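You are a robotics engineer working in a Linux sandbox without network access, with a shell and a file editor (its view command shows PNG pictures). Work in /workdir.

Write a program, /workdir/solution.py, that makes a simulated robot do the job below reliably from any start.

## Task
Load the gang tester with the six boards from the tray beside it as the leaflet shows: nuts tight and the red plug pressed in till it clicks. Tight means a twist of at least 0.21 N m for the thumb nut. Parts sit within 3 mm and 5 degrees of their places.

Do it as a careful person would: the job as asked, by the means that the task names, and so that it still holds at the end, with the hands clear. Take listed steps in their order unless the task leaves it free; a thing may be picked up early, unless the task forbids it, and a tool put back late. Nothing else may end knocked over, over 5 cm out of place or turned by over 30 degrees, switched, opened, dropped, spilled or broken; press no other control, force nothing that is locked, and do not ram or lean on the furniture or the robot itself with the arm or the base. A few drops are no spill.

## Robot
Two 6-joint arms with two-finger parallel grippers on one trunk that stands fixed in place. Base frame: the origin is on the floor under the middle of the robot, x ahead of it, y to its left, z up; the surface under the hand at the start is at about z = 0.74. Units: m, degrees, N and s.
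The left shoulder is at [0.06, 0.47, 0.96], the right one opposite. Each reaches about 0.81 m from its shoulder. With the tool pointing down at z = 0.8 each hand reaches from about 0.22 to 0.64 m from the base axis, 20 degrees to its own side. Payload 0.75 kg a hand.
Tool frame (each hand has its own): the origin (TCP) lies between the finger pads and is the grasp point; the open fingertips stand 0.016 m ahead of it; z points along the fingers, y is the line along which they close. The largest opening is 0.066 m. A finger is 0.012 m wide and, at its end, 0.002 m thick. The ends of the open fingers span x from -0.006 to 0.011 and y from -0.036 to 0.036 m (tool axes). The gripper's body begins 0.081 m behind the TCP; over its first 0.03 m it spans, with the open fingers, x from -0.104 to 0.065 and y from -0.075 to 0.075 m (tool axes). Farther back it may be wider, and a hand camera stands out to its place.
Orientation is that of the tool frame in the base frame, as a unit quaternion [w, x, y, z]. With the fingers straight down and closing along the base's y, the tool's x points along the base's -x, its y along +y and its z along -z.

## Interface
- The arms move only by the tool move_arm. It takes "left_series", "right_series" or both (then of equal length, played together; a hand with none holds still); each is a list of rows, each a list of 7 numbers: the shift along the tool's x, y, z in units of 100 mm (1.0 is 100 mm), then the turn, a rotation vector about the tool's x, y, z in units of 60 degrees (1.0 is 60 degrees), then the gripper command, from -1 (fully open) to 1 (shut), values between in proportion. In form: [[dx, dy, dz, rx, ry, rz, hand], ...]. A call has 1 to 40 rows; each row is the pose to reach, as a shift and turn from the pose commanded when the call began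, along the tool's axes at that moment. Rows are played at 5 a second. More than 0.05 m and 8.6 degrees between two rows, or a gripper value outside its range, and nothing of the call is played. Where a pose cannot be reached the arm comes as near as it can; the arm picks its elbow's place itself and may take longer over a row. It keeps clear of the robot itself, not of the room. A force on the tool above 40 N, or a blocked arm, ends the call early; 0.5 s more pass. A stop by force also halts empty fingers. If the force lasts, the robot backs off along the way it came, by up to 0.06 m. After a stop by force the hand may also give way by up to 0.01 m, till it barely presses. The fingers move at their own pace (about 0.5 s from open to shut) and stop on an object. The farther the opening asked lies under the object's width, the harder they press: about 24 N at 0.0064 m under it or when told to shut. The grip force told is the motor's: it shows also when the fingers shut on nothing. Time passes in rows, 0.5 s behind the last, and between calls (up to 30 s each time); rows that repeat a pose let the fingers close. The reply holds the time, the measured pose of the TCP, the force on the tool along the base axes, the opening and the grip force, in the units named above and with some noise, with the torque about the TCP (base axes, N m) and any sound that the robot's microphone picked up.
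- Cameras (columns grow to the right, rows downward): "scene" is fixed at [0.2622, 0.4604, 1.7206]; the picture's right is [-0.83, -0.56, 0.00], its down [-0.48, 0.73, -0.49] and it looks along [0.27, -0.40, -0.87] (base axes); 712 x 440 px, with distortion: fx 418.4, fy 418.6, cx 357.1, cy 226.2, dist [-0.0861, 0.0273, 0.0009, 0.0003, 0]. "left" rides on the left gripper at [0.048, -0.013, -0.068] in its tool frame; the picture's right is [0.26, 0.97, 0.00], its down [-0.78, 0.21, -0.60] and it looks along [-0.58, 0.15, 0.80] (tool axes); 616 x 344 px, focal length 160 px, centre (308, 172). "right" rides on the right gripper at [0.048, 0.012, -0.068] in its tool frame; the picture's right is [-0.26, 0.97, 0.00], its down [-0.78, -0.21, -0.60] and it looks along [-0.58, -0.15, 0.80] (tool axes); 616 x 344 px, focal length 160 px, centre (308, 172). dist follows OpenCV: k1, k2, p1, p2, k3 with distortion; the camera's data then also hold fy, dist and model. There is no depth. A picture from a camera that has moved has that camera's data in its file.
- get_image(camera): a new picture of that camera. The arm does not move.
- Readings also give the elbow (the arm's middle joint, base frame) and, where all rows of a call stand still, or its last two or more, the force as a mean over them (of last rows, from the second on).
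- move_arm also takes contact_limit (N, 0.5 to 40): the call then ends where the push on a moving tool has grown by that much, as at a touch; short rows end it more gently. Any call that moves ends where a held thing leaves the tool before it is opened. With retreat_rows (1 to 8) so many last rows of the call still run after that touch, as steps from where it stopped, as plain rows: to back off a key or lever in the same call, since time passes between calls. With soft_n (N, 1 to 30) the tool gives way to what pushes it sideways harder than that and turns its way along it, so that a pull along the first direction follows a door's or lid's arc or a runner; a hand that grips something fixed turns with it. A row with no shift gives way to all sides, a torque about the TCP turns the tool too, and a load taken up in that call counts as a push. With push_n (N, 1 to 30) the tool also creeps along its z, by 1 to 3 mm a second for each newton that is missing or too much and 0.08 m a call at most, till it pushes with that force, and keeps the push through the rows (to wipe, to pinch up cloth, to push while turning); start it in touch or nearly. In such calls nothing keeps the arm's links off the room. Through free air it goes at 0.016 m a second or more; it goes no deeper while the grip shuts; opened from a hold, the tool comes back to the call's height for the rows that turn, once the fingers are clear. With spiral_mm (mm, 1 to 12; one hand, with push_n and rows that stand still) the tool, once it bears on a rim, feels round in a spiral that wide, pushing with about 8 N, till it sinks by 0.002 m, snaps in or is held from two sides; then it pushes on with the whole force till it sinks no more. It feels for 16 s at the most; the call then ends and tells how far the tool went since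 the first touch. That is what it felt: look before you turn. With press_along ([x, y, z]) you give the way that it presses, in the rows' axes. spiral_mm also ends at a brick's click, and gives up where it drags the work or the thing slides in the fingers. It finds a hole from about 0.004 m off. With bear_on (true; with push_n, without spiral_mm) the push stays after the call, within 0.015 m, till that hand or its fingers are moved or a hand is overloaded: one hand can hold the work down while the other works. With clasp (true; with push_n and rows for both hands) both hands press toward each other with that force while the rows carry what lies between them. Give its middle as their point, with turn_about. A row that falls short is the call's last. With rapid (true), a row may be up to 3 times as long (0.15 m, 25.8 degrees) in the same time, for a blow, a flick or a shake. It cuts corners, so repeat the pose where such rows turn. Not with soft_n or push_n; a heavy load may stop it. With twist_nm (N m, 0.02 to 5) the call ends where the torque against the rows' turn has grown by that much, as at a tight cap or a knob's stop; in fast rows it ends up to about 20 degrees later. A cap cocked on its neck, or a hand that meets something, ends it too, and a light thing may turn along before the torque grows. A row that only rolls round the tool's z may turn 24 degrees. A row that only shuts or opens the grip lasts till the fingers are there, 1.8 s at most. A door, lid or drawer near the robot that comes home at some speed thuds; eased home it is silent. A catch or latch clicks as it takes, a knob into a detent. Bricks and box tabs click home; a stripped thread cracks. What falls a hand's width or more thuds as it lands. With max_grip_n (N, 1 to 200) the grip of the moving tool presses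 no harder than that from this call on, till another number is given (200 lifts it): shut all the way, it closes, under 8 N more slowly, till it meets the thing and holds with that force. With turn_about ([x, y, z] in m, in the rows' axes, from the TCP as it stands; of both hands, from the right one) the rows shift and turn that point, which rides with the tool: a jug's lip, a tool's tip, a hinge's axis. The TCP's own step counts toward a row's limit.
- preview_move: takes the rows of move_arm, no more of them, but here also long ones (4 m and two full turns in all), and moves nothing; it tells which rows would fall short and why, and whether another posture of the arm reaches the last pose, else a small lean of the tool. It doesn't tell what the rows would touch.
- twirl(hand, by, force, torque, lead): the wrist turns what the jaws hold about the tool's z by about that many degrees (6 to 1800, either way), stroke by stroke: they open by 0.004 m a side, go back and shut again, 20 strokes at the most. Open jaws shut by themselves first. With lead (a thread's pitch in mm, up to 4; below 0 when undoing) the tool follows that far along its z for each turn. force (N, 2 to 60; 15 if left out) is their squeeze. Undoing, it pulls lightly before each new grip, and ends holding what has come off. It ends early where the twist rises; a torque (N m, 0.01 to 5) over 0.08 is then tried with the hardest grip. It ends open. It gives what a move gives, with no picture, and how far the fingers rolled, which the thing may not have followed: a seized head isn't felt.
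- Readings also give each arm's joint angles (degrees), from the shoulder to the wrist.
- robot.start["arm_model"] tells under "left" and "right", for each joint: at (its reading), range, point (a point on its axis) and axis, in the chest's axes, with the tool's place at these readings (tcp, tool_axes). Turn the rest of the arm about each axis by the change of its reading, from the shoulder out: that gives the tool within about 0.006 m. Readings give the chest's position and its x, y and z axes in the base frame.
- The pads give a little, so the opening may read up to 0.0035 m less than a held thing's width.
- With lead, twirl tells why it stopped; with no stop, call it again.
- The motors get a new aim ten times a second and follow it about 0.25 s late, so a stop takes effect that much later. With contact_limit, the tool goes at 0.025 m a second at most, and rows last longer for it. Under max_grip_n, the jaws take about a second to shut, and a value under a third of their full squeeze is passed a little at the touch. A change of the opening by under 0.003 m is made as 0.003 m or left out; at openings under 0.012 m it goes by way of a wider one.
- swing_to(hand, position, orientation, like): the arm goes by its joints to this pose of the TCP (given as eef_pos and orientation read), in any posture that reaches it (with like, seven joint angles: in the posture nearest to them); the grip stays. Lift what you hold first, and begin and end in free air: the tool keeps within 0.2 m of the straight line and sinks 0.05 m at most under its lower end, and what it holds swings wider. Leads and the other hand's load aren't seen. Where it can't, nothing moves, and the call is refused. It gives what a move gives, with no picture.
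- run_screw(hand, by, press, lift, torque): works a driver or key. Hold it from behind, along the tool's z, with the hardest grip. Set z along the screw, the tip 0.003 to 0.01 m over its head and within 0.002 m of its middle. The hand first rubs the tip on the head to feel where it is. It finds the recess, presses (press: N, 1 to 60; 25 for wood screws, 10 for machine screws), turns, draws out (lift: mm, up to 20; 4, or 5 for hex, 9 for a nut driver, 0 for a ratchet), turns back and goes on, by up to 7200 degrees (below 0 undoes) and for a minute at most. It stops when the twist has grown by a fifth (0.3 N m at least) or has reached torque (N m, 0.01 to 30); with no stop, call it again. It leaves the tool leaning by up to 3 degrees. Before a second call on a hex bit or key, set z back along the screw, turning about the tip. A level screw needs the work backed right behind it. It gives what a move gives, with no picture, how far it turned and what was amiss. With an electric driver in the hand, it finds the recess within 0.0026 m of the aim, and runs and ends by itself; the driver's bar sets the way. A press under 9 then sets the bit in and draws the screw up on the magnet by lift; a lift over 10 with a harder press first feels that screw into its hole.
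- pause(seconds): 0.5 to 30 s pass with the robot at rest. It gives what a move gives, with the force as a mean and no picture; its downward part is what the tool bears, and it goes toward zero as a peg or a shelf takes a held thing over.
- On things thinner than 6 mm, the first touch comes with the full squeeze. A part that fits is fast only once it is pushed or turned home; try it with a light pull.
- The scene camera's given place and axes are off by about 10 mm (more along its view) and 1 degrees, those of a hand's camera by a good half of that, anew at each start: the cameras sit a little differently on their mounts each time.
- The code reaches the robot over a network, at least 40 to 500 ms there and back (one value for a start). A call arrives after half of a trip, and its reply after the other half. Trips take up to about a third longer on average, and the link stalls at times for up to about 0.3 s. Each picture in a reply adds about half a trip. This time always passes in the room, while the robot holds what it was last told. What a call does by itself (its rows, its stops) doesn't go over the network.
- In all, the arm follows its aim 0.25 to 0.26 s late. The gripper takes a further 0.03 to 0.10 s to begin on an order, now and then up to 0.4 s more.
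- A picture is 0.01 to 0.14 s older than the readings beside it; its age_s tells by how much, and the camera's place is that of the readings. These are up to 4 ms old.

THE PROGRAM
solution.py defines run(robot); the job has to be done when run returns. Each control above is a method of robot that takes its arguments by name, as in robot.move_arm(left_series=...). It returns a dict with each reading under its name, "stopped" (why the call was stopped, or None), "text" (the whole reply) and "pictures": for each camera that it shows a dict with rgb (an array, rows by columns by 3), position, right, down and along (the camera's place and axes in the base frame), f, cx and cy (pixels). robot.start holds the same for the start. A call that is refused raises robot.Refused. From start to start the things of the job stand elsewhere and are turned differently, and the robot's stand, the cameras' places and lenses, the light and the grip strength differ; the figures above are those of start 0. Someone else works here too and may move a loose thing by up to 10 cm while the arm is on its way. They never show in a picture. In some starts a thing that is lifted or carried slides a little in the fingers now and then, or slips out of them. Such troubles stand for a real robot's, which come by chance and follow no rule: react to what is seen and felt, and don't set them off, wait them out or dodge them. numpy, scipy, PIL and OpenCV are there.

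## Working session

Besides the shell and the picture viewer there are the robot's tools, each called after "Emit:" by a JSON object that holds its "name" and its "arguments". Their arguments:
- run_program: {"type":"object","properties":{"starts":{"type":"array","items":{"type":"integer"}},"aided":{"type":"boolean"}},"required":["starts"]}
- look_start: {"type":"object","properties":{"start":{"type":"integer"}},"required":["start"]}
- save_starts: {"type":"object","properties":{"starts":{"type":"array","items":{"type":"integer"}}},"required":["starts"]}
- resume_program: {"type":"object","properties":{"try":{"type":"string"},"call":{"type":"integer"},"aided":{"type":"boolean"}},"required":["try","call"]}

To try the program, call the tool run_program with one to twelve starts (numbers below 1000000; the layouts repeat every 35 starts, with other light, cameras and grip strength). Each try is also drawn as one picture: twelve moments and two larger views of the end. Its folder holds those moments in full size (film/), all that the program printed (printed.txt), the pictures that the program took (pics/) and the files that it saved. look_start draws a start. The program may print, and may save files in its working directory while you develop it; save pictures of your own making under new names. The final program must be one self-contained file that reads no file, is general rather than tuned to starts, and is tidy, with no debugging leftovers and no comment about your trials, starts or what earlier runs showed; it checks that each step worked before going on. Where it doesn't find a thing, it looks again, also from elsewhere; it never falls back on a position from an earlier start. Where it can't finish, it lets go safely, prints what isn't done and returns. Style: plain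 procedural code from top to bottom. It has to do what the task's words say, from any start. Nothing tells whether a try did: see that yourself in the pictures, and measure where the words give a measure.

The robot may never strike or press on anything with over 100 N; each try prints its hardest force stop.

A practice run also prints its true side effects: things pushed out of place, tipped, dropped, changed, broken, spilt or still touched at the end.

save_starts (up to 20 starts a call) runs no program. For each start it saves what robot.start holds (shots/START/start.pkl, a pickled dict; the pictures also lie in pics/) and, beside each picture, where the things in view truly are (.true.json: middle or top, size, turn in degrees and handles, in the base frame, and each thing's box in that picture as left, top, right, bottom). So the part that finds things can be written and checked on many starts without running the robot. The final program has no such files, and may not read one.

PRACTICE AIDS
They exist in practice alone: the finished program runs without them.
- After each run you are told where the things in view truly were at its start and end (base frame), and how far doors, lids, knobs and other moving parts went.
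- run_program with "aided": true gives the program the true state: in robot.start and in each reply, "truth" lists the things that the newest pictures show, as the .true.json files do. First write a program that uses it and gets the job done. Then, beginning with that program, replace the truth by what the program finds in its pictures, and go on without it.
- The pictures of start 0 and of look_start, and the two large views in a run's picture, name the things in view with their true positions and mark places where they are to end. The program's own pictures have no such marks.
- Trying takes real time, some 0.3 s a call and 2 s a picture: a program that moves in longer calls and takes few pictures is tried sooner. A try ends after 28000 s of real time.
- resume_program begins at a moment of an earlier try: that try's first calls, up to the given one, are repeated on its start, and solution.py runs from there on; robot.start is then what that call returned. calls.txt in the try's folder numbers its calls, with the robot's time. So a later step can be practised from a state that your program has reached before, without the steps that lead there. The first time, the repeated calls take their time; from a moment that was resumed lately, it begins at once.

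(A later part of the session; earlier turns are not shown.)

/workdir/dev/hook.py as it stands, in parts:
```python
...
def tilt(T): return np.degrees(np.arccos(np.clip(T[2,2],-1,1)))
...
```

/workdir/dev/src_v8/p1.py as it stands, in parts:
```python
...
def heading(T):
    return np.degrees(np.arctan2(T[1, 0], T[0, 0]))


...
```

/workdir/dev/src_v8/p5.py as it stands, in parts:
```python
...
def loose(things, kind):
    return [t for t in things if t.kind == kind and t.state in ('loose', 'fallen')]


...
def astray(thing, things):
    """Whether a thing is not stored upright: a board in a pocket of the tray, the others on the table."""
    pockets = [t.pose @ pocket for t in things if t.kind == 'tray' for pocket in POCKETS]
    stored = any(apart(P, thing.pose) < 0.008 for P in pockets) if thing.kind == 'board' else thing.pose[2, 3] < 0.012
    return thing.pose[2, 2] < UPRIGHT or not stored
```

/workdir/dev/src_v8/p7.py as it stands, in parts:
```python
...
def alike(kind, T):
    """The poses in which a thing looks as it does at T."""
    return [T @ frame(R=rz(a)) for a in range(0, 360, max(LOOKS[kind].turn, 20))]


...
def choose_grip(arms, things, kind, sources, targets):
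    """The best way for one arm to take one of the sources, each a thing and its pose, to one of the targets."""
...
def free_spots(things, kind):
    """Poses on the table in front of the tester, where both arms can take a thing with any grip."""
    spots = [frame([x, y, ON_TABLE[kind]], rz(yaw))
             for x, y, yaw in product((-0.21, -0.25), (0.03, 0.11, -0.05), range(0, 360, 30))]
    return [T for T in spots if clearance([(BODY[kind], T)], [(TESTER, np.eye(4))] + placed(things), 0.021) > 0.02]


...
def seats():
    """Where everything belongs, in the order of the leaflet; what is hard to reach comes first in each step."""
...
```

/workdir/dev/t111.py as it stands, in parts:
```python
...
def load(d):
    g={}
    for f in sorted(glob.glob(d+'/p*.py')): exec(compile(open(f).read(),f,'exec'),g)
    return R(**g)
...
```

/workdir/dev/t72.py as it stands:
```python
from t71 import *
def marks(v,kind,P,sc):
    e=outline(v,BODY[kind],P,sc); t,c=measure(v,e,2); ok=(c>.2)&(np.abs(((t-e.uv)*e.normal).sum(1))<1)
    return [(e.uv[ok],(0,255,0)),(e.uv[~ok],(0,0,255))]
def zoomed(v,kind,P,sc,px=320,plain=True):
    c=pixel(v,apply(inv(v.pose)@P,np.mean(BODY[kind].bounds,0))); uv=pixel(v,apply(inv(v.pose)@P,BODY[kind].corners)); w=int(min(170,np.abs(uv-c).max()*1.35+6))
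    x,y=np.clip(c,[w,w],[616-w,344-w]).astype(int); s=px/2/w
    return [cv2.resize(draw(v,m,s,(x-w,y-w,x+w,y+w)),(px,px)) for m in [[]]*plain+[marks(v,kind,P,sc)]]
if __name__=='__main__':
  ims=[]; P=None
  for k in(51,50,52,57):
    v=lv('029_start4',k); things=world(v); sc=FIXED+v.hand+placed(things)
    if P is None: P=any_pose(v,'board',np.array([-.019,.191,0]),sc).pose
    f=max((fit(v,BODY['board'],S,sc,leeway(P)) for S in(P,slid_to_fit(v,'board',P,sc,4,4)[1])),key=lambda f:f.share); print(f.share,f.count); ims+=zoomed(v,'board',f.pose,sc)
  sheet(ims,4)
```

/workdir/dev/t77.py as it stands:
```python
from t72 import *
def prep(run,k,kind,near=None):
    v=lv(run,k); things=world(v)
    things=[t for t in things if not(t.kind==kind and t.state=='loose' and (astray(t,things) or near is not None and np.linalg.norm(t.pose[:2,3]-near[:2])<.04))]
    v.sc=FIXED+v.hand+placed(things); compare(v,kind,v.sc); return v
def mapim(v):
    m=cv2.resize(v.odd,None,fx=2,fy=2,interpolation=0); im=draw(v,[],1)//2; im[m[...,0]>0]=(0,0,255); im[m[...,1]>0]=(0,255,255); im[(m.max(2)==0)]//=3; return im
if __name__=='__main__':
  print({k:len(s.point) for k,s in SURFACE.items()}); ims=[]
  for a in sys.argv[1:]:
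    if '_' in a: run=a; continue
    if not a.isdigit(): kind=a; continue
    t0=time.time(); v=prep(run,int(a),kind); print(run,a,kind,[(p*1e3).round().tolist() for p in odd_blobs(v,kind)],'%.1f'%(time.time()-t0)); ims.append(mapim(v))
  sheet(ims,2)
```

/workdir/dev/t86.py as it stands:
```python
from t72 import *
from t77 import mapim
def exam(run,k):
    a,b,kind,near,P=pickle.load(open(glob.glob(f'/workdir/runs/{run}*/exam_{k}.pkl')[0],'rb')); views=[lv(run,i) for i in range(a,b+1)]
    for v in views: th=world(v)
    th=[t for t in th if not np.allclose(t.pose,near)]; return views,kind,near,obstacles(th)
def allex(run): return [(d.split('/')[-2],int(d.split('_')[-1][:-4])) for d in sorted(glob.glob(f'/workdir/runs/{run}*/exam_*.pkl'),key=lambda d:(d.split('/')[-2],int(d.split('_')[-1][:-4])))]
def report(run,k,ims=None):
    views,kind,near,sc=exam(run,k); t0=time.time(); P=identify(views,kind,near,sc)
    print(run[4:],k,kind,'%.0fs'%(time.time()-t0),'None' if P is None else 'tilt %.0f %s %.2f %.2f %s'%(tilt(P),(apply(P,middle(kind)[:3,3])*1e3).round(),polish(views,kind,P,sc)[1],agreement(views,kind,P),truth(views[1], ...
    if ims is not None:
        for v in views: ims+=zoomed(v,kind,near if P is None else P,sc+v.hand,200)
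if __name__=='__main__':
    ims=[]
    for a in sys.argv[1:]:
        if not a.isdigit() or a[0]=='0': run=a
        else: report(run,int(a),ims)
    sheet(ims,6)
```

```bash
cd /workdir/dev; cat > t112.py <<'E'
from t86 import *
run,st=sys.argv[1],int(sys.argv[2])
A,th,_=pickle.load(open(f'/workdir/runs/{run}/state_{st}.pkl','rb')); arms=[Record(**a) for a in A]; kind,seat=seats()[st]
for t in th: print(t.kind,t.state,(t.pose[:3,3]*1e3).round(),'%.0f tilt %.0f'%(heading(t.pose),tilt(t.pose)),t.sure)
for t in loose(th,kind):
    print(astray(t,th),choose_grip(arms,[o for o in th if o is not t],kind,[(None,T) for T in free_spots(th,kind)],alike(kind,seat)).cost)
E
python t112.py 036_start40 3; python t86.py 036_start43 137 162 195
```

```text
leaflet fixed [176. -24.  -0.] 0 tilt 0 True
stand fixed [-574.   32. -739.] 1 tilt 0 True
board set [-66.   0.  56.] 180 tilt 0 True
board set [66.  0. 56.] 0 tilt 0 True
board loose [-27. 412.  34.] 3 tilt 0 True
board loose [-130.  258.   36.] 1 tilt 0 True
board loose [-25. 262.  35.] 1 tilt 0 True
head loose [-208. -180.    0.] 32 tilt 1 True
bar loose [ 122. -288.   -1.] 12 tilt 0 True
bar loose [ 162. -352.   -2.] 170 tilt 0 True
bar loose [  94. -233.   -0.] -9 tilt 0 True
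nut loose [ 128. -477.   -1.] 3 tilt 0 True
head loose [ -26. -229.   -2.] 14 tilt 0 True
nut loose [  22. -295.   -2.] -5 tilt 0 True
head loose [ -44. -300.   -1.] 1 tilt 0 True
head loose [-126. -285.   -0.] 28 tilt 1 True
head loose [-101. -380.   -1.] 20 tilt 1 True
head loose [ -22. -389.    0.] -2 tilt 0 True
nut loose [  49. -392.    0.] -14 tilt 0 True
plug loose [ -26. -509.   -2.] 172 tilt 0 True
board set [66. 82. 56.] 0 tilt 0 True
tray fixed [-79. 336.   1.] 1 tilt 0 False
False 2.5193544841472812
False 2.5193544841472812
False 2.5193544841472812
start43 137 head 5s None
start43 162 head 5s None
start43 195 head 5s None
```

View /workdir/v/n.png

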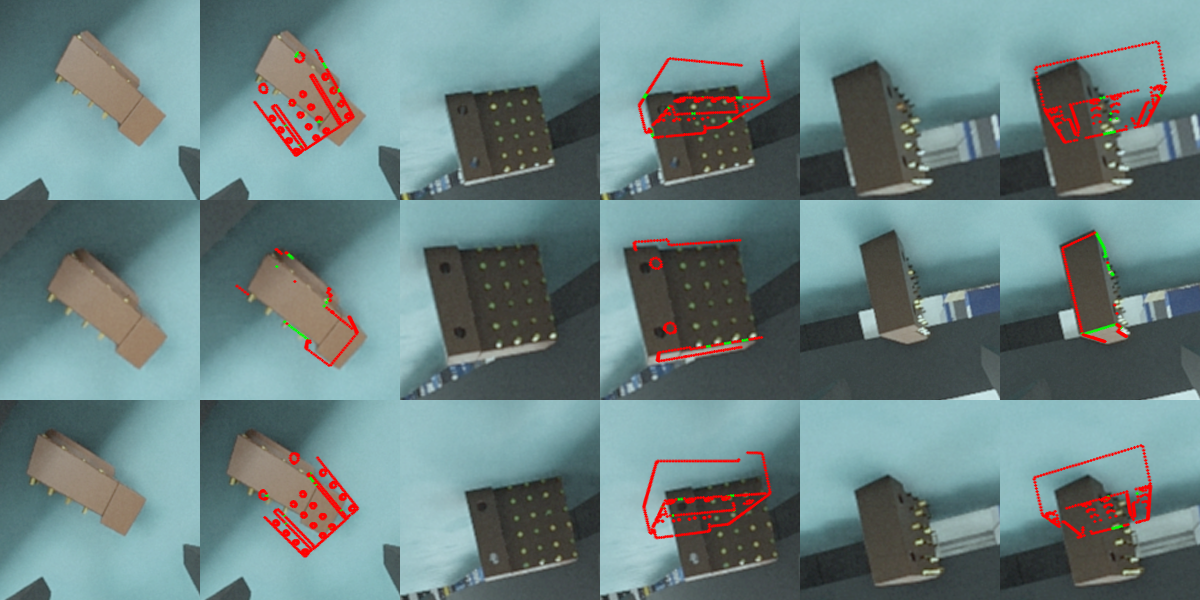

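```bash
cd /workdir; wc -l src/*.py; cat src/p1*.py src/p2*.py
```

```text
  115 src/p1.py
  200 src/p2.py
  140 src/p3.py
   96 src/p4.py
  172 src/p5.py
  170 src/p5f.py
  142 src/p6.py
  200 src/p7.py
  345 src/p8.py
   69 src/p8n.py
  126 src/p9.py
 1775 total
"""Loads the gang tester: boards, probe heads, clamp bars, thumb nuts and the interlock plug.

Things are found by fitting solid models to the edges in the hand cameras' pictures. Poses are 4 x 4
matrices in the tester's frame: origin on the table under the middle stud, axes as the robot's base.
"""
from contextlib import suppress
from itertools import islice, product
from types import SimpleNamespace as Record

import cv2
import numpy as np
from scipy.spatial import ConvexHull
from scipy.spatial.transform import Rotation


# ---------------------------------------------------------------- geometry

def rx(a):
    c, s = np.cos(np.radians(a)), np.sin(np.radians(a))
    return np.array([[1, 0, 0], [0, c, -s], [0, s, c]])


def ry(a):
    c, s = np.cos(np.radians(a)), np.sin(np.radians(a))
    return np.array([[c, 0, s], [0, 1, 0], [-s, 0, c]])


def rz(a):
    c, s = np.cos(np.radians(a)), np.sin(np.radians(a))
    return np.array([[c, -s, 0], [s, c, 0], [0, 0, 1]])


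def frame(p=(0, 0, 0), R=np.eye(3)):
    T = np.eye(4)
    T[:3, :3], T[:3, 3] = R, p
    return T


def inv(T):
    return frame(-T[:3, :3].T @ T[:3, 3], T[:3, :3].T)


def apply(T, p):
    return np.asarray(p) @ T[..., :3, :3].swapaxes(-1, -2) + (T[..., None, :3, 3] if T.ndim > 2 else T[:3, 3])


def nudge(x):
    """The pose for a shift (m) and a rotation vector (degrees)."""
    return frame(x[:3], Rotation.from_rotvec(x[3:], degrees=True).as_matrix())


def between(A, B):
    """The shift and rotation vector that lead from A to B, in A's axes."""
    D = inv(A) @ B
    return np.r_[D[:3, 3], Rotation.from_matrix(D[:3, :3]).as_rotvec(degrees=True)]


def raised(T, height):
    return frame([0, 0, height]) @ T


def lattice(*axes):
    """All points with their coordinates taken from these axes, one a row."""
    return np.stack(np.meshgrid(*axes), -1).reshape(-1, len(axes))


def heading(T):
    return np.degrees(np.arctan2(T[1, 0], T[0, 0]))


def unit(v):
    return v / (np.linalg.norm(v, axis=-1, keepdims=True) + 1e-12)


def tool_pose(p, yaw=0, pitch=0, roll=0):
    """A hand at p that points down, leaning its fingers by pitch toward the direction yaw."""
    return frame(p, rz(yaw) @ ry(180 - pitch) @ rz(roll))


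# ---------------------------------------------------------------- the arms' kinematics, in the base frame

UPPER, FOREARM, HAND, BEND = 0.30594, 0.3, 0.1997, 11.31


def shoulder(side):
    return np.array([0.06, -0.47 * side, 0.96])


def forward(side, q):
    A = rz(side * q[0])
    B = A @ ry(q[1] + q[2])
    R = B @ rz(side * q[3]) @ ry(q[4]) @ rz(side * q[5])
    return frame(shoulder(side) + UPPER * (A @ ry(q[1] + BEND))[:, 2] + FOREARM * B[:, 2] + HAND * R[:, 2], R)


def inverse(side, T):
    """Joint angles for a tool pose, elbow up. Out of reach, the elbow comes out straight."""
    w = T[:3, 3] - HAND * T[:3, 2] - shoulder(side)
    bend = np.arccos(np.clip((w @ w - UPPER ** 2 - FOREARM ** 2) / (2 * UPPER * FOREARM), -1, 1))
    rise = np.arctan2(np.hypot(w[0], w[1]), w[2]) - np.arctan2(FOREARM * np.sin(bend), UPPER + FOREARM * np.cos(bend))
    waist = np.arctan2(w[1], w[0])
    M = (rz(np.degrees(waist)) @ ry(np.degrees(rise + bend))).T @ T[:3, :3]
    q = [side * waist, rise, bend, side * np.arctan2(M[1, 2], M[0, 2]), np.arccos(np.clip(M[2, 2], -1, 1)),
         side * np.arctan2(M[2, 1], -M[2, 0])]
    return np.degrees(q) + [0, -BEND, BEND, 0, 0, 0]


def levers(side, q):
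    """How far the upper arm, the forearm and the hand stick out, and the hand's pull on two joints of the wrist."""
    A = rz(side * q[0])
    B = A @ ry(q[1] + q[2])
    C = B @ rz(side * q[3])
    hand = (C @ ry(q[4]))[:, 2]
    return np.array([np.sin(np.radians(q[1] + BEND)), B[:, 2] @ A[:, 0], hand @ A[:, 0],
                     side * (hand[0] * B[1, 2] - hand[1] * B[0, 2]), hand[0] * C[1, 1] - hand[1] * C[0, 1]])


# ---------------------------------------------------------------- solid models, given in mm

WHITE, GREY, STEEL, CASE = (206, 228, 224), (160, 178, 172), (148, 170, 168), (160, 180, 170)
PLATE, PAD, PANEL, FOAM, DARK = (40, 44, 47), (62, 69, 76), (100, 112, 113), (53, 60, 66), (49, 55, 54)
TEAL, GREEN, MOSS, BROWN, GOLD = (110, 165, 170), (163, 188, 153), (105, 132, 98), (120, 82, 55), (205, 175, 90)
BLUE, RED, BLACK, RIM = (82, 136, 220), (200, 75, 68), (22, 25, 25), (70, 82, 89)
COLUMN, BAR_TOP = 0.082, 0.0882


def hull(points, colour, edges=True):
    return np.array(points, float) / 1000, np.array(colour, float), edges


def box(x0, x1, y0, y1, z0, z1, colour, edges=True):
    return hull(list(product((x0, x1), (y0, y1), (z0, z1))), colour, edges)


def prism(corners, z0, z1, colour, edges=True):
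    return hull([(x, y, z) for x, y in corners for z in (z0, z1)], colour, edges)


def slab(profile, half_width, colour):
    return hull([(x, y, z) for x, z in profile for y in (-half_width, half_width)], colour)


def circle(x, y, r, n=16):
    return [(x + r * np.cos(a), y + r * np.sin(a)) for a in np.arange(n) * 2 * np.pi / n]


def rounded(x, y, a, b, r):
    return [(x + s * (a - r + r * np.cos(u)), y + t * (b - r + r * np.sin(u)))
            for u in np.linspace(0, np.pi / 2, 5) for s, t in product((-1, 1), (-1, 1))]


def spot(corners, z, colour):
    return prism(corners, z - 0.3, z + 0.05, colour)


def moved(solids, T):
    return [(apply(T, p), colour, edges) for p, colour, edges in solids]


def build(solids, step):
    """A body of convex solids: their planes, and samples along the edges that show in pictures."""
    planes, samples = [], []
    for s, (p, _, edges) in enumerate(solids):
        h = ConvexHull(p)
        n = h.equations[:, :3]
        face = (n @ n.T > 0.9995).argmax(1)
        planes.append(h.equations[np.unique(face)])
        for i, k in product(range(len(n)), range(3)):
            j = h.neighbors[i, k]
            if i < j and face[i] != face[j]:
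                a, b = p[np.delete(h.simplices[i], k)]
                count = max(1, round(np.linalg.norm(b - a) / step))
                points = [a + (b - a) * (m + 0.5) / count for m in range(count)]
                samples += [(s, edges, *point, *(b - a), *n[i], *n[j]) for point in points]
    samples, most = np.array(samples), max(map(len, planes))
    shown = samples[samples[:, 1] > 0]
    centre = np.array([(p.min(0) + p.max(0)) / 2 for p, _, _ in solids])
    corners = np.vstack([p for p, _, _ in solids])
    return Record(planes=np.array([np.pad(q, ((0, most - len(q)), (0, 0)), 'edge') for q in planes]), centre=centre,
                  radius=np.array([np.linalg.norm(s[0] - c, axis=1).max() for s, c in zip(solids, centre)]),
                  colour=np.array([s[1] for s in solids]), corners=corners, size=np.linalg.norm(corners, axis=1).max(),
                  bounds=(corners.min(0), corners.max(0)),
                  skin=np.vstack([corners, samples[::int(0.003 / step) + 1, 2:5]]), solid=shown[:, 0].astype(int),
                  point=shown[:, 2:5], tangent=unit(shown[:, 5:8]), n1=shown[:, 8:11], n2=shown[:, 11:14])


def tester_solids():
    nest = [box(5.9, 23.1, -23.9, 23.9, 46, 55.5, GREY), box(27.2, 104.9, -21.9, 21.9, 46, 51.8, PAD),
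            box(23.2, 40.2, 28.7, 33.9, 46, 55.3, WHITE), box(23.2, 40.2, -33.9, -28.7, 46, 55.3, WHITE),
            box(108.8, 114, -33.9, 33.9, 46, 55.3, WHITE), box(90, 114, 28.7, 33.9, 46, 55.3, WHITE),
            box(76.8, 114, -33.9, -11.7, 46, 55.3, WHITE)]
    nest += [prism(circle(14.6, y, 1.8, 6), 55, 67.5, STEEL, False) for y in (-13, 13)]
    stud = [prism(circle(0, 0, 3.6, 8), 46, 78, PANEL, False), prism(circle(0, 0, 4.1, 12), 78, 102.5, STEEL)]
    solids = [box(-123.6, 123.6, -128.4, 125.5, 38.3, 46, PLATE),
              box(-123.6, 123.6, -169.6, -128.4, 38.3, 45.6, PANEL),
              box(-123.6, 123.6, -169.6, 125.5, 0, 38.3, CASE, False)]
    for y in (COLUMN, 0, -COLUMN):
        column = frame([0, y, 0])
        solids += moved(nest, column) + moved(nest, column @ frame(R=rz(180))) + moved(stud, column)
    solids += [box(-76.8, -42.8, y, y + 2.3, 45, 55.9, BLACK) for y in (-160.9, -139)]
    solids += [box(-76, -43, -160, -137, 45, 46, BLACK, False)]
    solids += [box(x - 11, x + 11, -186, 142, 0, 2, DARK, False) for x in (-100, 100)]
    solids += [prism(circle(x, -149.5, 6, 8), 45, 48, lamp, False) for x, lamp in ((56, RED), (82, GREEN))]
    return solids + [box(x, x + 2.3, -160.9, -136.7, 45, 55.9, BLACK) for x in (-76.8, -45.1)]


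def board_solids():
    wide = [(-42, -25), (-39, -28), (10.1, -28), (10.1, 28), (-39, 28), (-42, 25)]
    narrow = [(10.1, -11), (39, -11), (42, -8), (42, 25), (39, 28), (10.1, 28)]
    return [prism(wide, -0.3, 1.6, GREEN), prism(wide, -0.35, -0.2, MOSS, False),
            box(-39.7, 9, -26.9, 26.9, -3, -0.3, DARK),
            prism(narrow, -0.3, 1.6, GREEN), prism(narrow, -0.35, -0.2, MOSS, False),
            box(13, 39.7, -8.7, 26.9, -3, -0.3, DARK),
            prism(rounded(26.9, 8.5, 12.2, 17.5, 10.6), 1.6, 6.3, DARK),
            spot(rounded(26.9, 8.5, 8.1, 13.4, 7.6), 6.3, (170, 190, 160)),
            box(-1.7, 10.4, -27.2, -13.3, 1.6, 6.6, DARK), box(-19.9, -12, 8, 16, 1.6, 2, DARK),
            box(-29.2, -24.8, -11, -5, 1.6, 2, DARK), box(0.2, 3.9, 16.6, 21.5, 1.6, 2, DARK)]


def head_solids():
    solids = [box(-25, -11.6, -21.9, 21.9, 0.3, 18.7, BROWN), box(-11.6, 25, -21.9, 21.9, 3.9, 18.7, BROWN)]
    rib = (12.7, 18), (16.5, 18), (14.2, 23), (16.5, 23)
    for s in (-1, 1):
        solids.append(hull([(x, s * y, z) for x in (-7.7, 23.6) for y, z in rib], BROWN))
        solids.append(prism(circle(-18.4, s * 13, 2.2, 12), 0.25, 18.75, BLACK))
        solids += [spot(circle(-2.8 + 8.5 * i, s * y, 1.5, 8), 18.7, GOLD) for i in range(4) for y in (3.9, 19.5)]
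    return solids


def tray_solids():
    solids = [box(-66, 65, -125, 125, 0, 22, FOAM, False)]
    for width, low, colour in ((4, 0, FOAM), (10, 55, RIM)):
        solids += [box(-119.5 - width, 119.5 + width, s * 125, s * (125 + width), low, 62, colour) for s in (-1, 1)]
        solids += [box(s * 119.5, s * (119.5 + width), -125 - width, 125 + width, low, 62, colour) for s in (-1, 1)]
    for x0, x1 in ((-120, -66), (-39, 39), (65, 120)):
        solids.append(box(x0, x1, -125, 125, 0, 32, FOAM, False))
        solids += [box(x0, x1, *y, 30, 39, FOAM, False) for y in ((-125, -105), (-43, -31), (31, 43), (105, 125))]
    return solids


def nut_solids():
    return [prism(circle(0, 0, 14.25, 20), 4, 15, DARK), prism(circle(0, 0, 11.2), 0, 4, DARK),
            spot(circle(0, 0, 6.1), 15, GOLD), spot(circle(0, 0, 4), 15.05, BLACK), spot(circle(0, 0, 4), 0.25, BLACK)]


def plug_solids():
    knob = [(x, y, 23.4 + s * z) for z, r in ((8.7, 2), (9.7, 1.73), (10.43, 1), (10.7, 0)) for s in (-1, 1)
            for x, y in rounded(0, 0, 13.5 + r, 8.4 + r, r)]
    return [hull(knob, RED), box(-13.6, 13.6, -9, 9, 0, 13.5, RED)]


def finger_solids(s):
    """The blade, its root and its rib, each given by the x, z and thickness of its corners."""
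    parts = ([(-0.44, 16, 1.9), (9.44, 16, 1.9), (20.2, -38, 20.4), (-19.7, -38, 20.4)],
             [(21, -37, 21), (-20, -37, 21), (-26.5, -57, 24), (30.5, -48, 24), (31.5, -60, 24), (-20.5, -85, 24),
              (19.5, -85, 24)],
             [(13, -10, 12.5), (-9, -10, 12.5), (19, -37, 25), (-19, -37, 25), (-20, -70, 29), (20, -70, 29)])
    return [hull([(x, s * (0.1 * (16 - z) + y), z) for x, z, thickness in part for y in (0, thickness)], DARK, k == 0)
            for k, part in enumerate(parts)]


def palm_solids():
    return [box(-36, 32, -76, 76, -112, -78, DARK), box(-34, 34, -34, 34, -235, -112, DARK),
            slab([(30, -84), (48, -70), (61, -74), (68, -87), (55, -97)], 24, DARK),
            slab([(-36, -116), (-97, -95), (-112, -126), (-76, -149)], 25, DARK)]


TESTER = build(tester_solids(), 0.0025)
TABLE = build([box(-340, 330, -700, 700, -20, 0, TEAL, False)], 1)
FINGERS = {s: build(finger_solids(s), 0.001) for s in (-1, 1)}
PALM = build(palm_solids(), 0.008)
BODY = dict(
    board=build(board_solids(), 0.0012),
    head=build(head_solids(), 0.0012),
    bar=build([box(-50, 50, -12, 12, 0, 11.8, BLUE), spot(circle(0, 0, 4.6), 11.8, (12, 25, 60))], 0.0012),
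    nut=build(nut_solids(), 0.0012),
    plug=build(plug_solids(), 0.001),
    tray=build(tray_solids(), 0.004),
    leaflet=build([slab([(0, 0), (160, 0), (153, 266)], 215, WHITE)], 0.004),
    stand=build([box(-300, 205, -650, 650, 700, 840, DARK, False)], 1))
POCKETS = [frame([x, y, 0]) for x in (-0.052, 0.052) for y in (-0.0737, 0, 0.0737)]


def fingers(T, gap):
    return [(FINGERS[s], T @ frame([0, s * gap / 2, 0])) for s in (-1, 1)]


def beyond(body, p):
    """How far points in a body's frame lie outside the box round it."""
    return np.maximum(body.bounds[0] - p, p - body.bounds[1]).max(1)


def depth_in(p, body, limit):
    """How near any of the points in its frame comes to a body, at most limit; below zero inside it."""
    p = p[beyond(body, p) < limit]
    if not len(p):
        return limit
    squared = (p * p).sum(1)[:, None] - 2 * p @ body.centre.T + (body.centre ** 2).sum(1)
    i, s = np.nonzero(squared < (body.radius + limit) ** 2)
    return (np.einsum('nfk,nk->nf', body.planes[s, :, :3], p[i]) + body.planes[s, :, 3]).max(1).min(initial=limit)


def clearance(movers, scene, limit):
    """The least distance between two lists of placed bodies, at most limit."""
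    for a, A in movers:
        points = apply(A, a.skin)
        low, high = points.min(0), points.max(0)
        gaps = [np.maximum(low - B[:3, 3], B[:3, 3] - high).max() - b.size for b, B in scene]
        for b, B in (pair for pair, gap in zip(scene, gaps) if gap < limit):
            p = (points - B[:3, 3]) @ B[:3, :3]
            if beyond(b, p).min() < limit + 0.004:
                limit = min(depth_in(p, b, limit), depth_in(apply(inv(A) @ B, b.skin), a, limit))
            if limit < 0:
                return limit
    return limit
```

```bash
cd /workdir; cat src/p7*.py
```

```text
# ---------------------------------------------------------------- choosing a grip

# For each kind: the ways to grip it (place along it, turn, width), their height, how low the fingertips go,
# how far above its seat it first meets something, and how high it may seem to stand when it is in.
GRASP = dict(
    board=Record(ways=[(0, 0, 0.056), (-0.004, 0, 0.056), (-0.009, 0, 0.056)],
                 z=0.0008, low=-0.003, entry=0.004, play=0.0019),
    head=Record(ways=[(-0.008, 0, 0.0438), (-0.014, 0, 0.0438), (0, 0, 0.0438), (0, 90, 0.05)],
                z=0.012, low=0.003, entry=0.010, play=0.0019),
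    bar=Record(ways=[(0, 0, 0.024), (0.02, 0, 0.024), (-0.02, 0, 0.024)],
               z=0.007, low=0.002, entry=0.025, play=0.0022),
    nut=Record(ways=[(0, 0, 0.0276)], z=0.0095, low=0.002, entry=0.0075, play=0.0037),
    plug=Record(ways=[(0, 0, 0.0212), (0, 90, 0.0304)], z=0.024, low=0.014, entry=0.005, play=0.0022))
TIP, SPARE, HOVER, TOUCH = np.array([[-0.004, 0, 0.016], [0.010, 0, 0.016]]), 0.012, 0.009, 0.002


def grip_pose(kind, x, yaw, pitch, roll):
    """The hand's pose in a thing's frame, its fingers passing through the grip's place as far down as allowed."""
    spec = GRASP[kind]
    T = tool_pose([x, 0, spec.z], yaw, pitch, roll) @ frame([-0.003, 0, 0])
    return T @ frame([0, 0, (spec.low - apply(T, TIP)[:, 2].min()) / T[2, 2]])


def opening(width):
    return min(width + SPARE, 0.066)


def alike(kind, T):
    """The poses in which a thing looks as it does at T."""
    return [T @ frame(R=rz(a)) for a in range(0, 360, max(LOOKS[kind].turn, 20))]


def stance(arm, T, height):
    """A cost for working at a pose and above it, by the joints' nearness to their limits; infinite if out of reach."""
    q = np.array([joints(arm, raised(T, h)) for h in (0, height)])
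    if (q < LOWEST).any() or (q > HIGHEST).any() or q[:, 2].min() < 29:
        return np.inf
    return max(0, 44 - q[:, 2].min()) ** 2 / 30 + max(0, q[:, 1].max() - 66) + max(0, np.abs(q[:, 5]).max() - 160) / 10


def crowding(width, T, scene):
    """A cost for how near the hand comes to other things: open on its way down to a pose, and closed there."""
    room = clearance(fingers(T, max(width, 0)), scene, 0.008)
    for h in (0, 0.015, 0.035):
        S = raised(T, h)
        room = clearance(fingers(S, opening(width)), scene, room) if room > 0 else room
        room = clearance([(PALM, S)], scene, room + 0.004) - 0.004 if room > 0 else room
    return np.inf if room < 0.0005 else (0.008 - room) * 250


def best_source(arm, things, G, width, sources):
    """The cost, the thing and its pose, for the source that is easiest to take with a given grip."""
    best = (np.inf, None, None)
    for cost, thing, S in sorted(((stance(arm, S @ G, 0.02), t, S) for t, S in sources), key=lambda start: start[0]):
        if cost < best[0] - 0.4:
            cost += crowding(width, raised(S @ G, TOUCH), obstacles(things, thing))
            best = min(best, (cost, thing, S), key=lambda start: start[0])
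    return best


def choose_grip(arms, things, kind, sources, targets):
    """The best way for one arm to take one of the sources, each a thing and its pose, to one of the targets."""
    ends, best, ways = [], Record(cost=np.inf), enumerate(GRASP[kind].ways)
    for arm, (rank, (x, yaw, width)), pitch, roll in product(arms, ways, range(-57, 58, 3), (0, 180)):
        G = grip_pose(kind, x, yaw, pitch, roll)
        sight = np.degrees(np.arccos(unit(apply(G, arm.eye[:3, 3]) - [x, 0, 0])[2]))
        cost, way = abs(pitch) / 20 + max(0, sight - 25) / 15 + rank / 3, Record(arm=arm, G=G, width=width, start=(0,))
        ends += [(cost + stance(arm, D @ G, GRASP[kind].entry + HOVER), way, D) for D in targets]
    for cost, way, D in sorted(ends, key=lambda end: end[0]):
        if cost + way.start[0] < best.cost - 0.4:
            cost += crowding(way.width, raised(D @ way.G, TOUCH / 4), obstacles(things))
        if cost + way.start[0] < best.cost - 0.4:
            way.start = way.start if way.start[1:] else best_source(way.arm, things, way.G, way.width, sources)
            if cost + way.start[0] < best.cost:
                best = Record(cost=cost + way.start[0], thing=way.start[1], source=way.start[2], target=D, **vars(way))
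    return best


def free_spots(things, kind):
    """Poses on the table in front of the tester, where both arms can take a thing with any grip."""
    spots = [frame([x, y, ON_TABLE[kind]], rz(yaw))
             for x, y, yaw in product((-0.21, -0.25), (0.03, 0.11, -0.05), range(0, 360, 30))]
    return [T for T in spots if clearance([(BODY[kind], T)], [(TESTER, np.eye(4))] + placed(things), 0.021) > 0.02]


def route(arms, things, kind, choice, targets):
    """The next carry for one of some things: straight to the seat, or else to a spot that allows a better grip."""
    sources = [(thing, T) for thing in choice for T in alike(kind, resting(thing.pose))]
    things = [t for t in things if len(choice) > 1 or t is not choice[0]]
    direct = choose_grip(arms, things, kind, sources, targets)
    if direct.cost < 4.5:
        return direct
    onward = choose_grip(arms, things, kind, [(None, T) for T in free_spots(things, kind)], targets)
    if direct.cost <= onward.cost + 1:
        return direct
    relay = choose_grip(arms, things, kind, sources, alike(kind, onward.source))
    return relay if relay.cost < np.inf else direct


def cheapest(moves, extra):
    """The move of least cost, once an extra cost that is slow to work out has been added."""
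    best = Record(cost=np.inf)
    for move in sorted(moves, key=lambda m: m.cost):
        if move.cost < best.cost - 0.4:
            move.cost += extra(move)
            best = move if move.cost < best.cost else best
    return best


def righting_grip(arms, things, thing):
    """The grip on an overturned thing that comes most nearly from its upper side.

    A bar or a nut that stands on edge can also be pinched by its faces.
    """
    kind, options = thing.kind, []
    spec, floor = GRASP[kind], lowest(kind, thing.pose) + 0.001
    for S, (x, yaw, width), pitch, roll in product(alike(kind, thing.pose), spec.ways, range(-180, 180, 3), (0, 180)):
        T = S @ tool_pose([x, 0, spec.z], yaw, pitch, roll) @ frame([-0.003, 0, 0])
        depth = (max(floor, T[2, 3] - spec.z + spec.low) - apply(T, TIP)[:, 2].min()) / min(T[2, 2], -0.1)
        options.append((abs(pitch) / 6, S, T @ frame([0, 0, depth]), width))
    for turn, roll in product(range(0, 360, 5), (0, 180)) if kind in ('bar', 'nut') else ():
        T = thing.pose @ middle(kind) @ frame(R=rz(turn) @ rx(90) @ rz(roll)) @ frame([-0.0045, 0, -0.015])
        options.append((20 + 5 * T[2, 2], thing.pose, T, BODY[kind].bounds[1][2]))
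    grips = [Record(cost=cost + stance(arm, T, 0.02) - 2 * T[2, 0], arm=arm, G=inv(S) @ T, width=width,
                    thing=thing, source=S, target=None)
             for arm, (cost, S, T, width) in product(arms, options) if T[2, 2] < -0.65 and abs(T[2, 1]) < 0.5]
    return cheapest(grips, lambda g: crowding(g.width, raised(g.source @ g.G, TOUCH / 2), obstacles(things, thing)))


def laying(arm, things):
    """The most nearly upright pose that the hand can give its load on a free spot of the table."""
    kind, G = arm.load.kind, inv(arm.held)
    axis, spots = unit(np.cross([0, 0, 1], G[:3, 2])), free_spots(things, kind)
    for tilt in range(0, 120, 4):
        poses = [T @ nudge(np.r_[0, 0, 0, tilt * axis]) for T in spots]
        poses = [raised(T, -lowest(kind, T)) for T in poses]
        best = cheapest([Record(cost=stance(arm, T @ G, 0.05), pose=T) for T in poses],
                        lambda m: crowding(arm.gap, raised(m.pose @ G, -TOUCH if tilt else TOUCH), obstacles(things)))
        if best.cost < 6:
            return best.pose
    raise Trouble(f'no free spot for a {kind}')


def way_out(things, thing):
    """The shift that gets a thing farthest from the others without taking it through them, or else any small one."""
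    scene, best = [(TESTER, np.eye(4))] + placed(things, thing), (-1, rz(np.random.uniform(0, 360))[0] * 0.02)
    for direction in circle(0, 0, 1, 24):
        least = 0.002
        for length in np.arange(0, 0.13, 0.01):
            T = frame([*length * np.array(direction), TOUCH]) @ thing.pose
            room = clearance([(BODY[thing.kind], T)], scene, 0.05)
            least = least if length else min(least, room - 0.001)
            if room < least or not (-0.27 < T[0, 3] < 0.13 and abs(T[1, 3]) < 0.48):
                break
            merit = room - 0.1 * length - 0.05 * T[0, 3] + 0.02 * abs(T[:2, 2] @ direction)
            best = (merit, T[:3, 3] - thing.pose[:3, 3]) if length > 0.015 and merit > best[0] else best
    return best[1] * [1, 1, 0]


def dragging(arms, things, thing):
    """How to set the shut fingertips on the middle of a thing and draw it into the open."""
    body, shift, moves = BODY[thing.kind], way_out(things, thing), []
    above = Record(pose=tool_pose(apply(thing.pose, np.mean(body.bounds, 0)) + [0, 0, 0.1]), f=1, centre=0)
    top = apply(above.pose, [0, 0, cast(above, [(body, thing.pose)], [(0, 0)])[0][0]])
    for arm, yaw, pitch, roll in product(arms, range(0, 360, 30), (0, 15, 30), (0, 180)):
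        T = tool_pose(top, yaw, pitch, roll) @ frame([-0.0045, 0, -0.016])
        moves.append(Record(cost=pitch / 20 + stance(arm, T, 0.03) + stance(arm, frame(shift) @ T, 0.03),
                            arm=arm, G=inv(thing.pose) @ T, width=-SPARE, shift=shift,
                            thing=thing, source=thing.pose, target=None))
    return cheapest(moves, lambda m: sum(
        crowding(m.width, frame(part * shift) @ m.source @ m.G, obstacles(things, thing)) for part in (0, 0.5, 1)))


def plan(arms, things, kind, targets):
    """The next move toward filling a seat, if there is one. Things astray come first, as they may be in the way."""
    stock = loose(things, kind)
    strays, stored = ([t for t in stock if astray(t, things) == wanted] for wanted in (True, False))
    for choice in [[t] for t in strays] + [stored] * (len(stored) > 1) + [[t] for t in stored]:
        thing, single = choice[0], len(choice) == 1
        in_tray = kind == 'board' and abs(thing.pose[2, 3] - IN_TRAY) < 0.005
        move = route(arms, things, kind, choice, targets) if thing.pose[2, 2] > 0.7 else Record(cost=np.inf)
        if move.cost == np.inf and single and thing.pose[2, 2] < UPRIGHT:
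            move = righting_grip(arms, things, thing)
        if move.cost == np.inf and single and not in_tray:
            move = dragging(arms, things, thing)
        if move.cost < np.inf:
            return move
    return None


def seats():
    """Where everything belongs, in the order of the leaflet; what is hard to reach comes first in each step."""
    columns = (0, COLUMN, -COLUMN)
    nests = [frame([0, y, 0], rz(a)) for y, a in product(columns, (0, 180))]
    return ([('board', nest @ frame([0.066, 0, 0.0555])) for nest in nests]
            + [('head', nest @ frame([0.033, 0, 0.0577])) for nest in nests]
            + [('bar', frame([0, y, 0.0764])) for y in columns] + [('nut', frame([0, y, 0.0955])) for y in columns]
            + [('plug', frame([-0.0598, -0.1488, 0.046]))])
```

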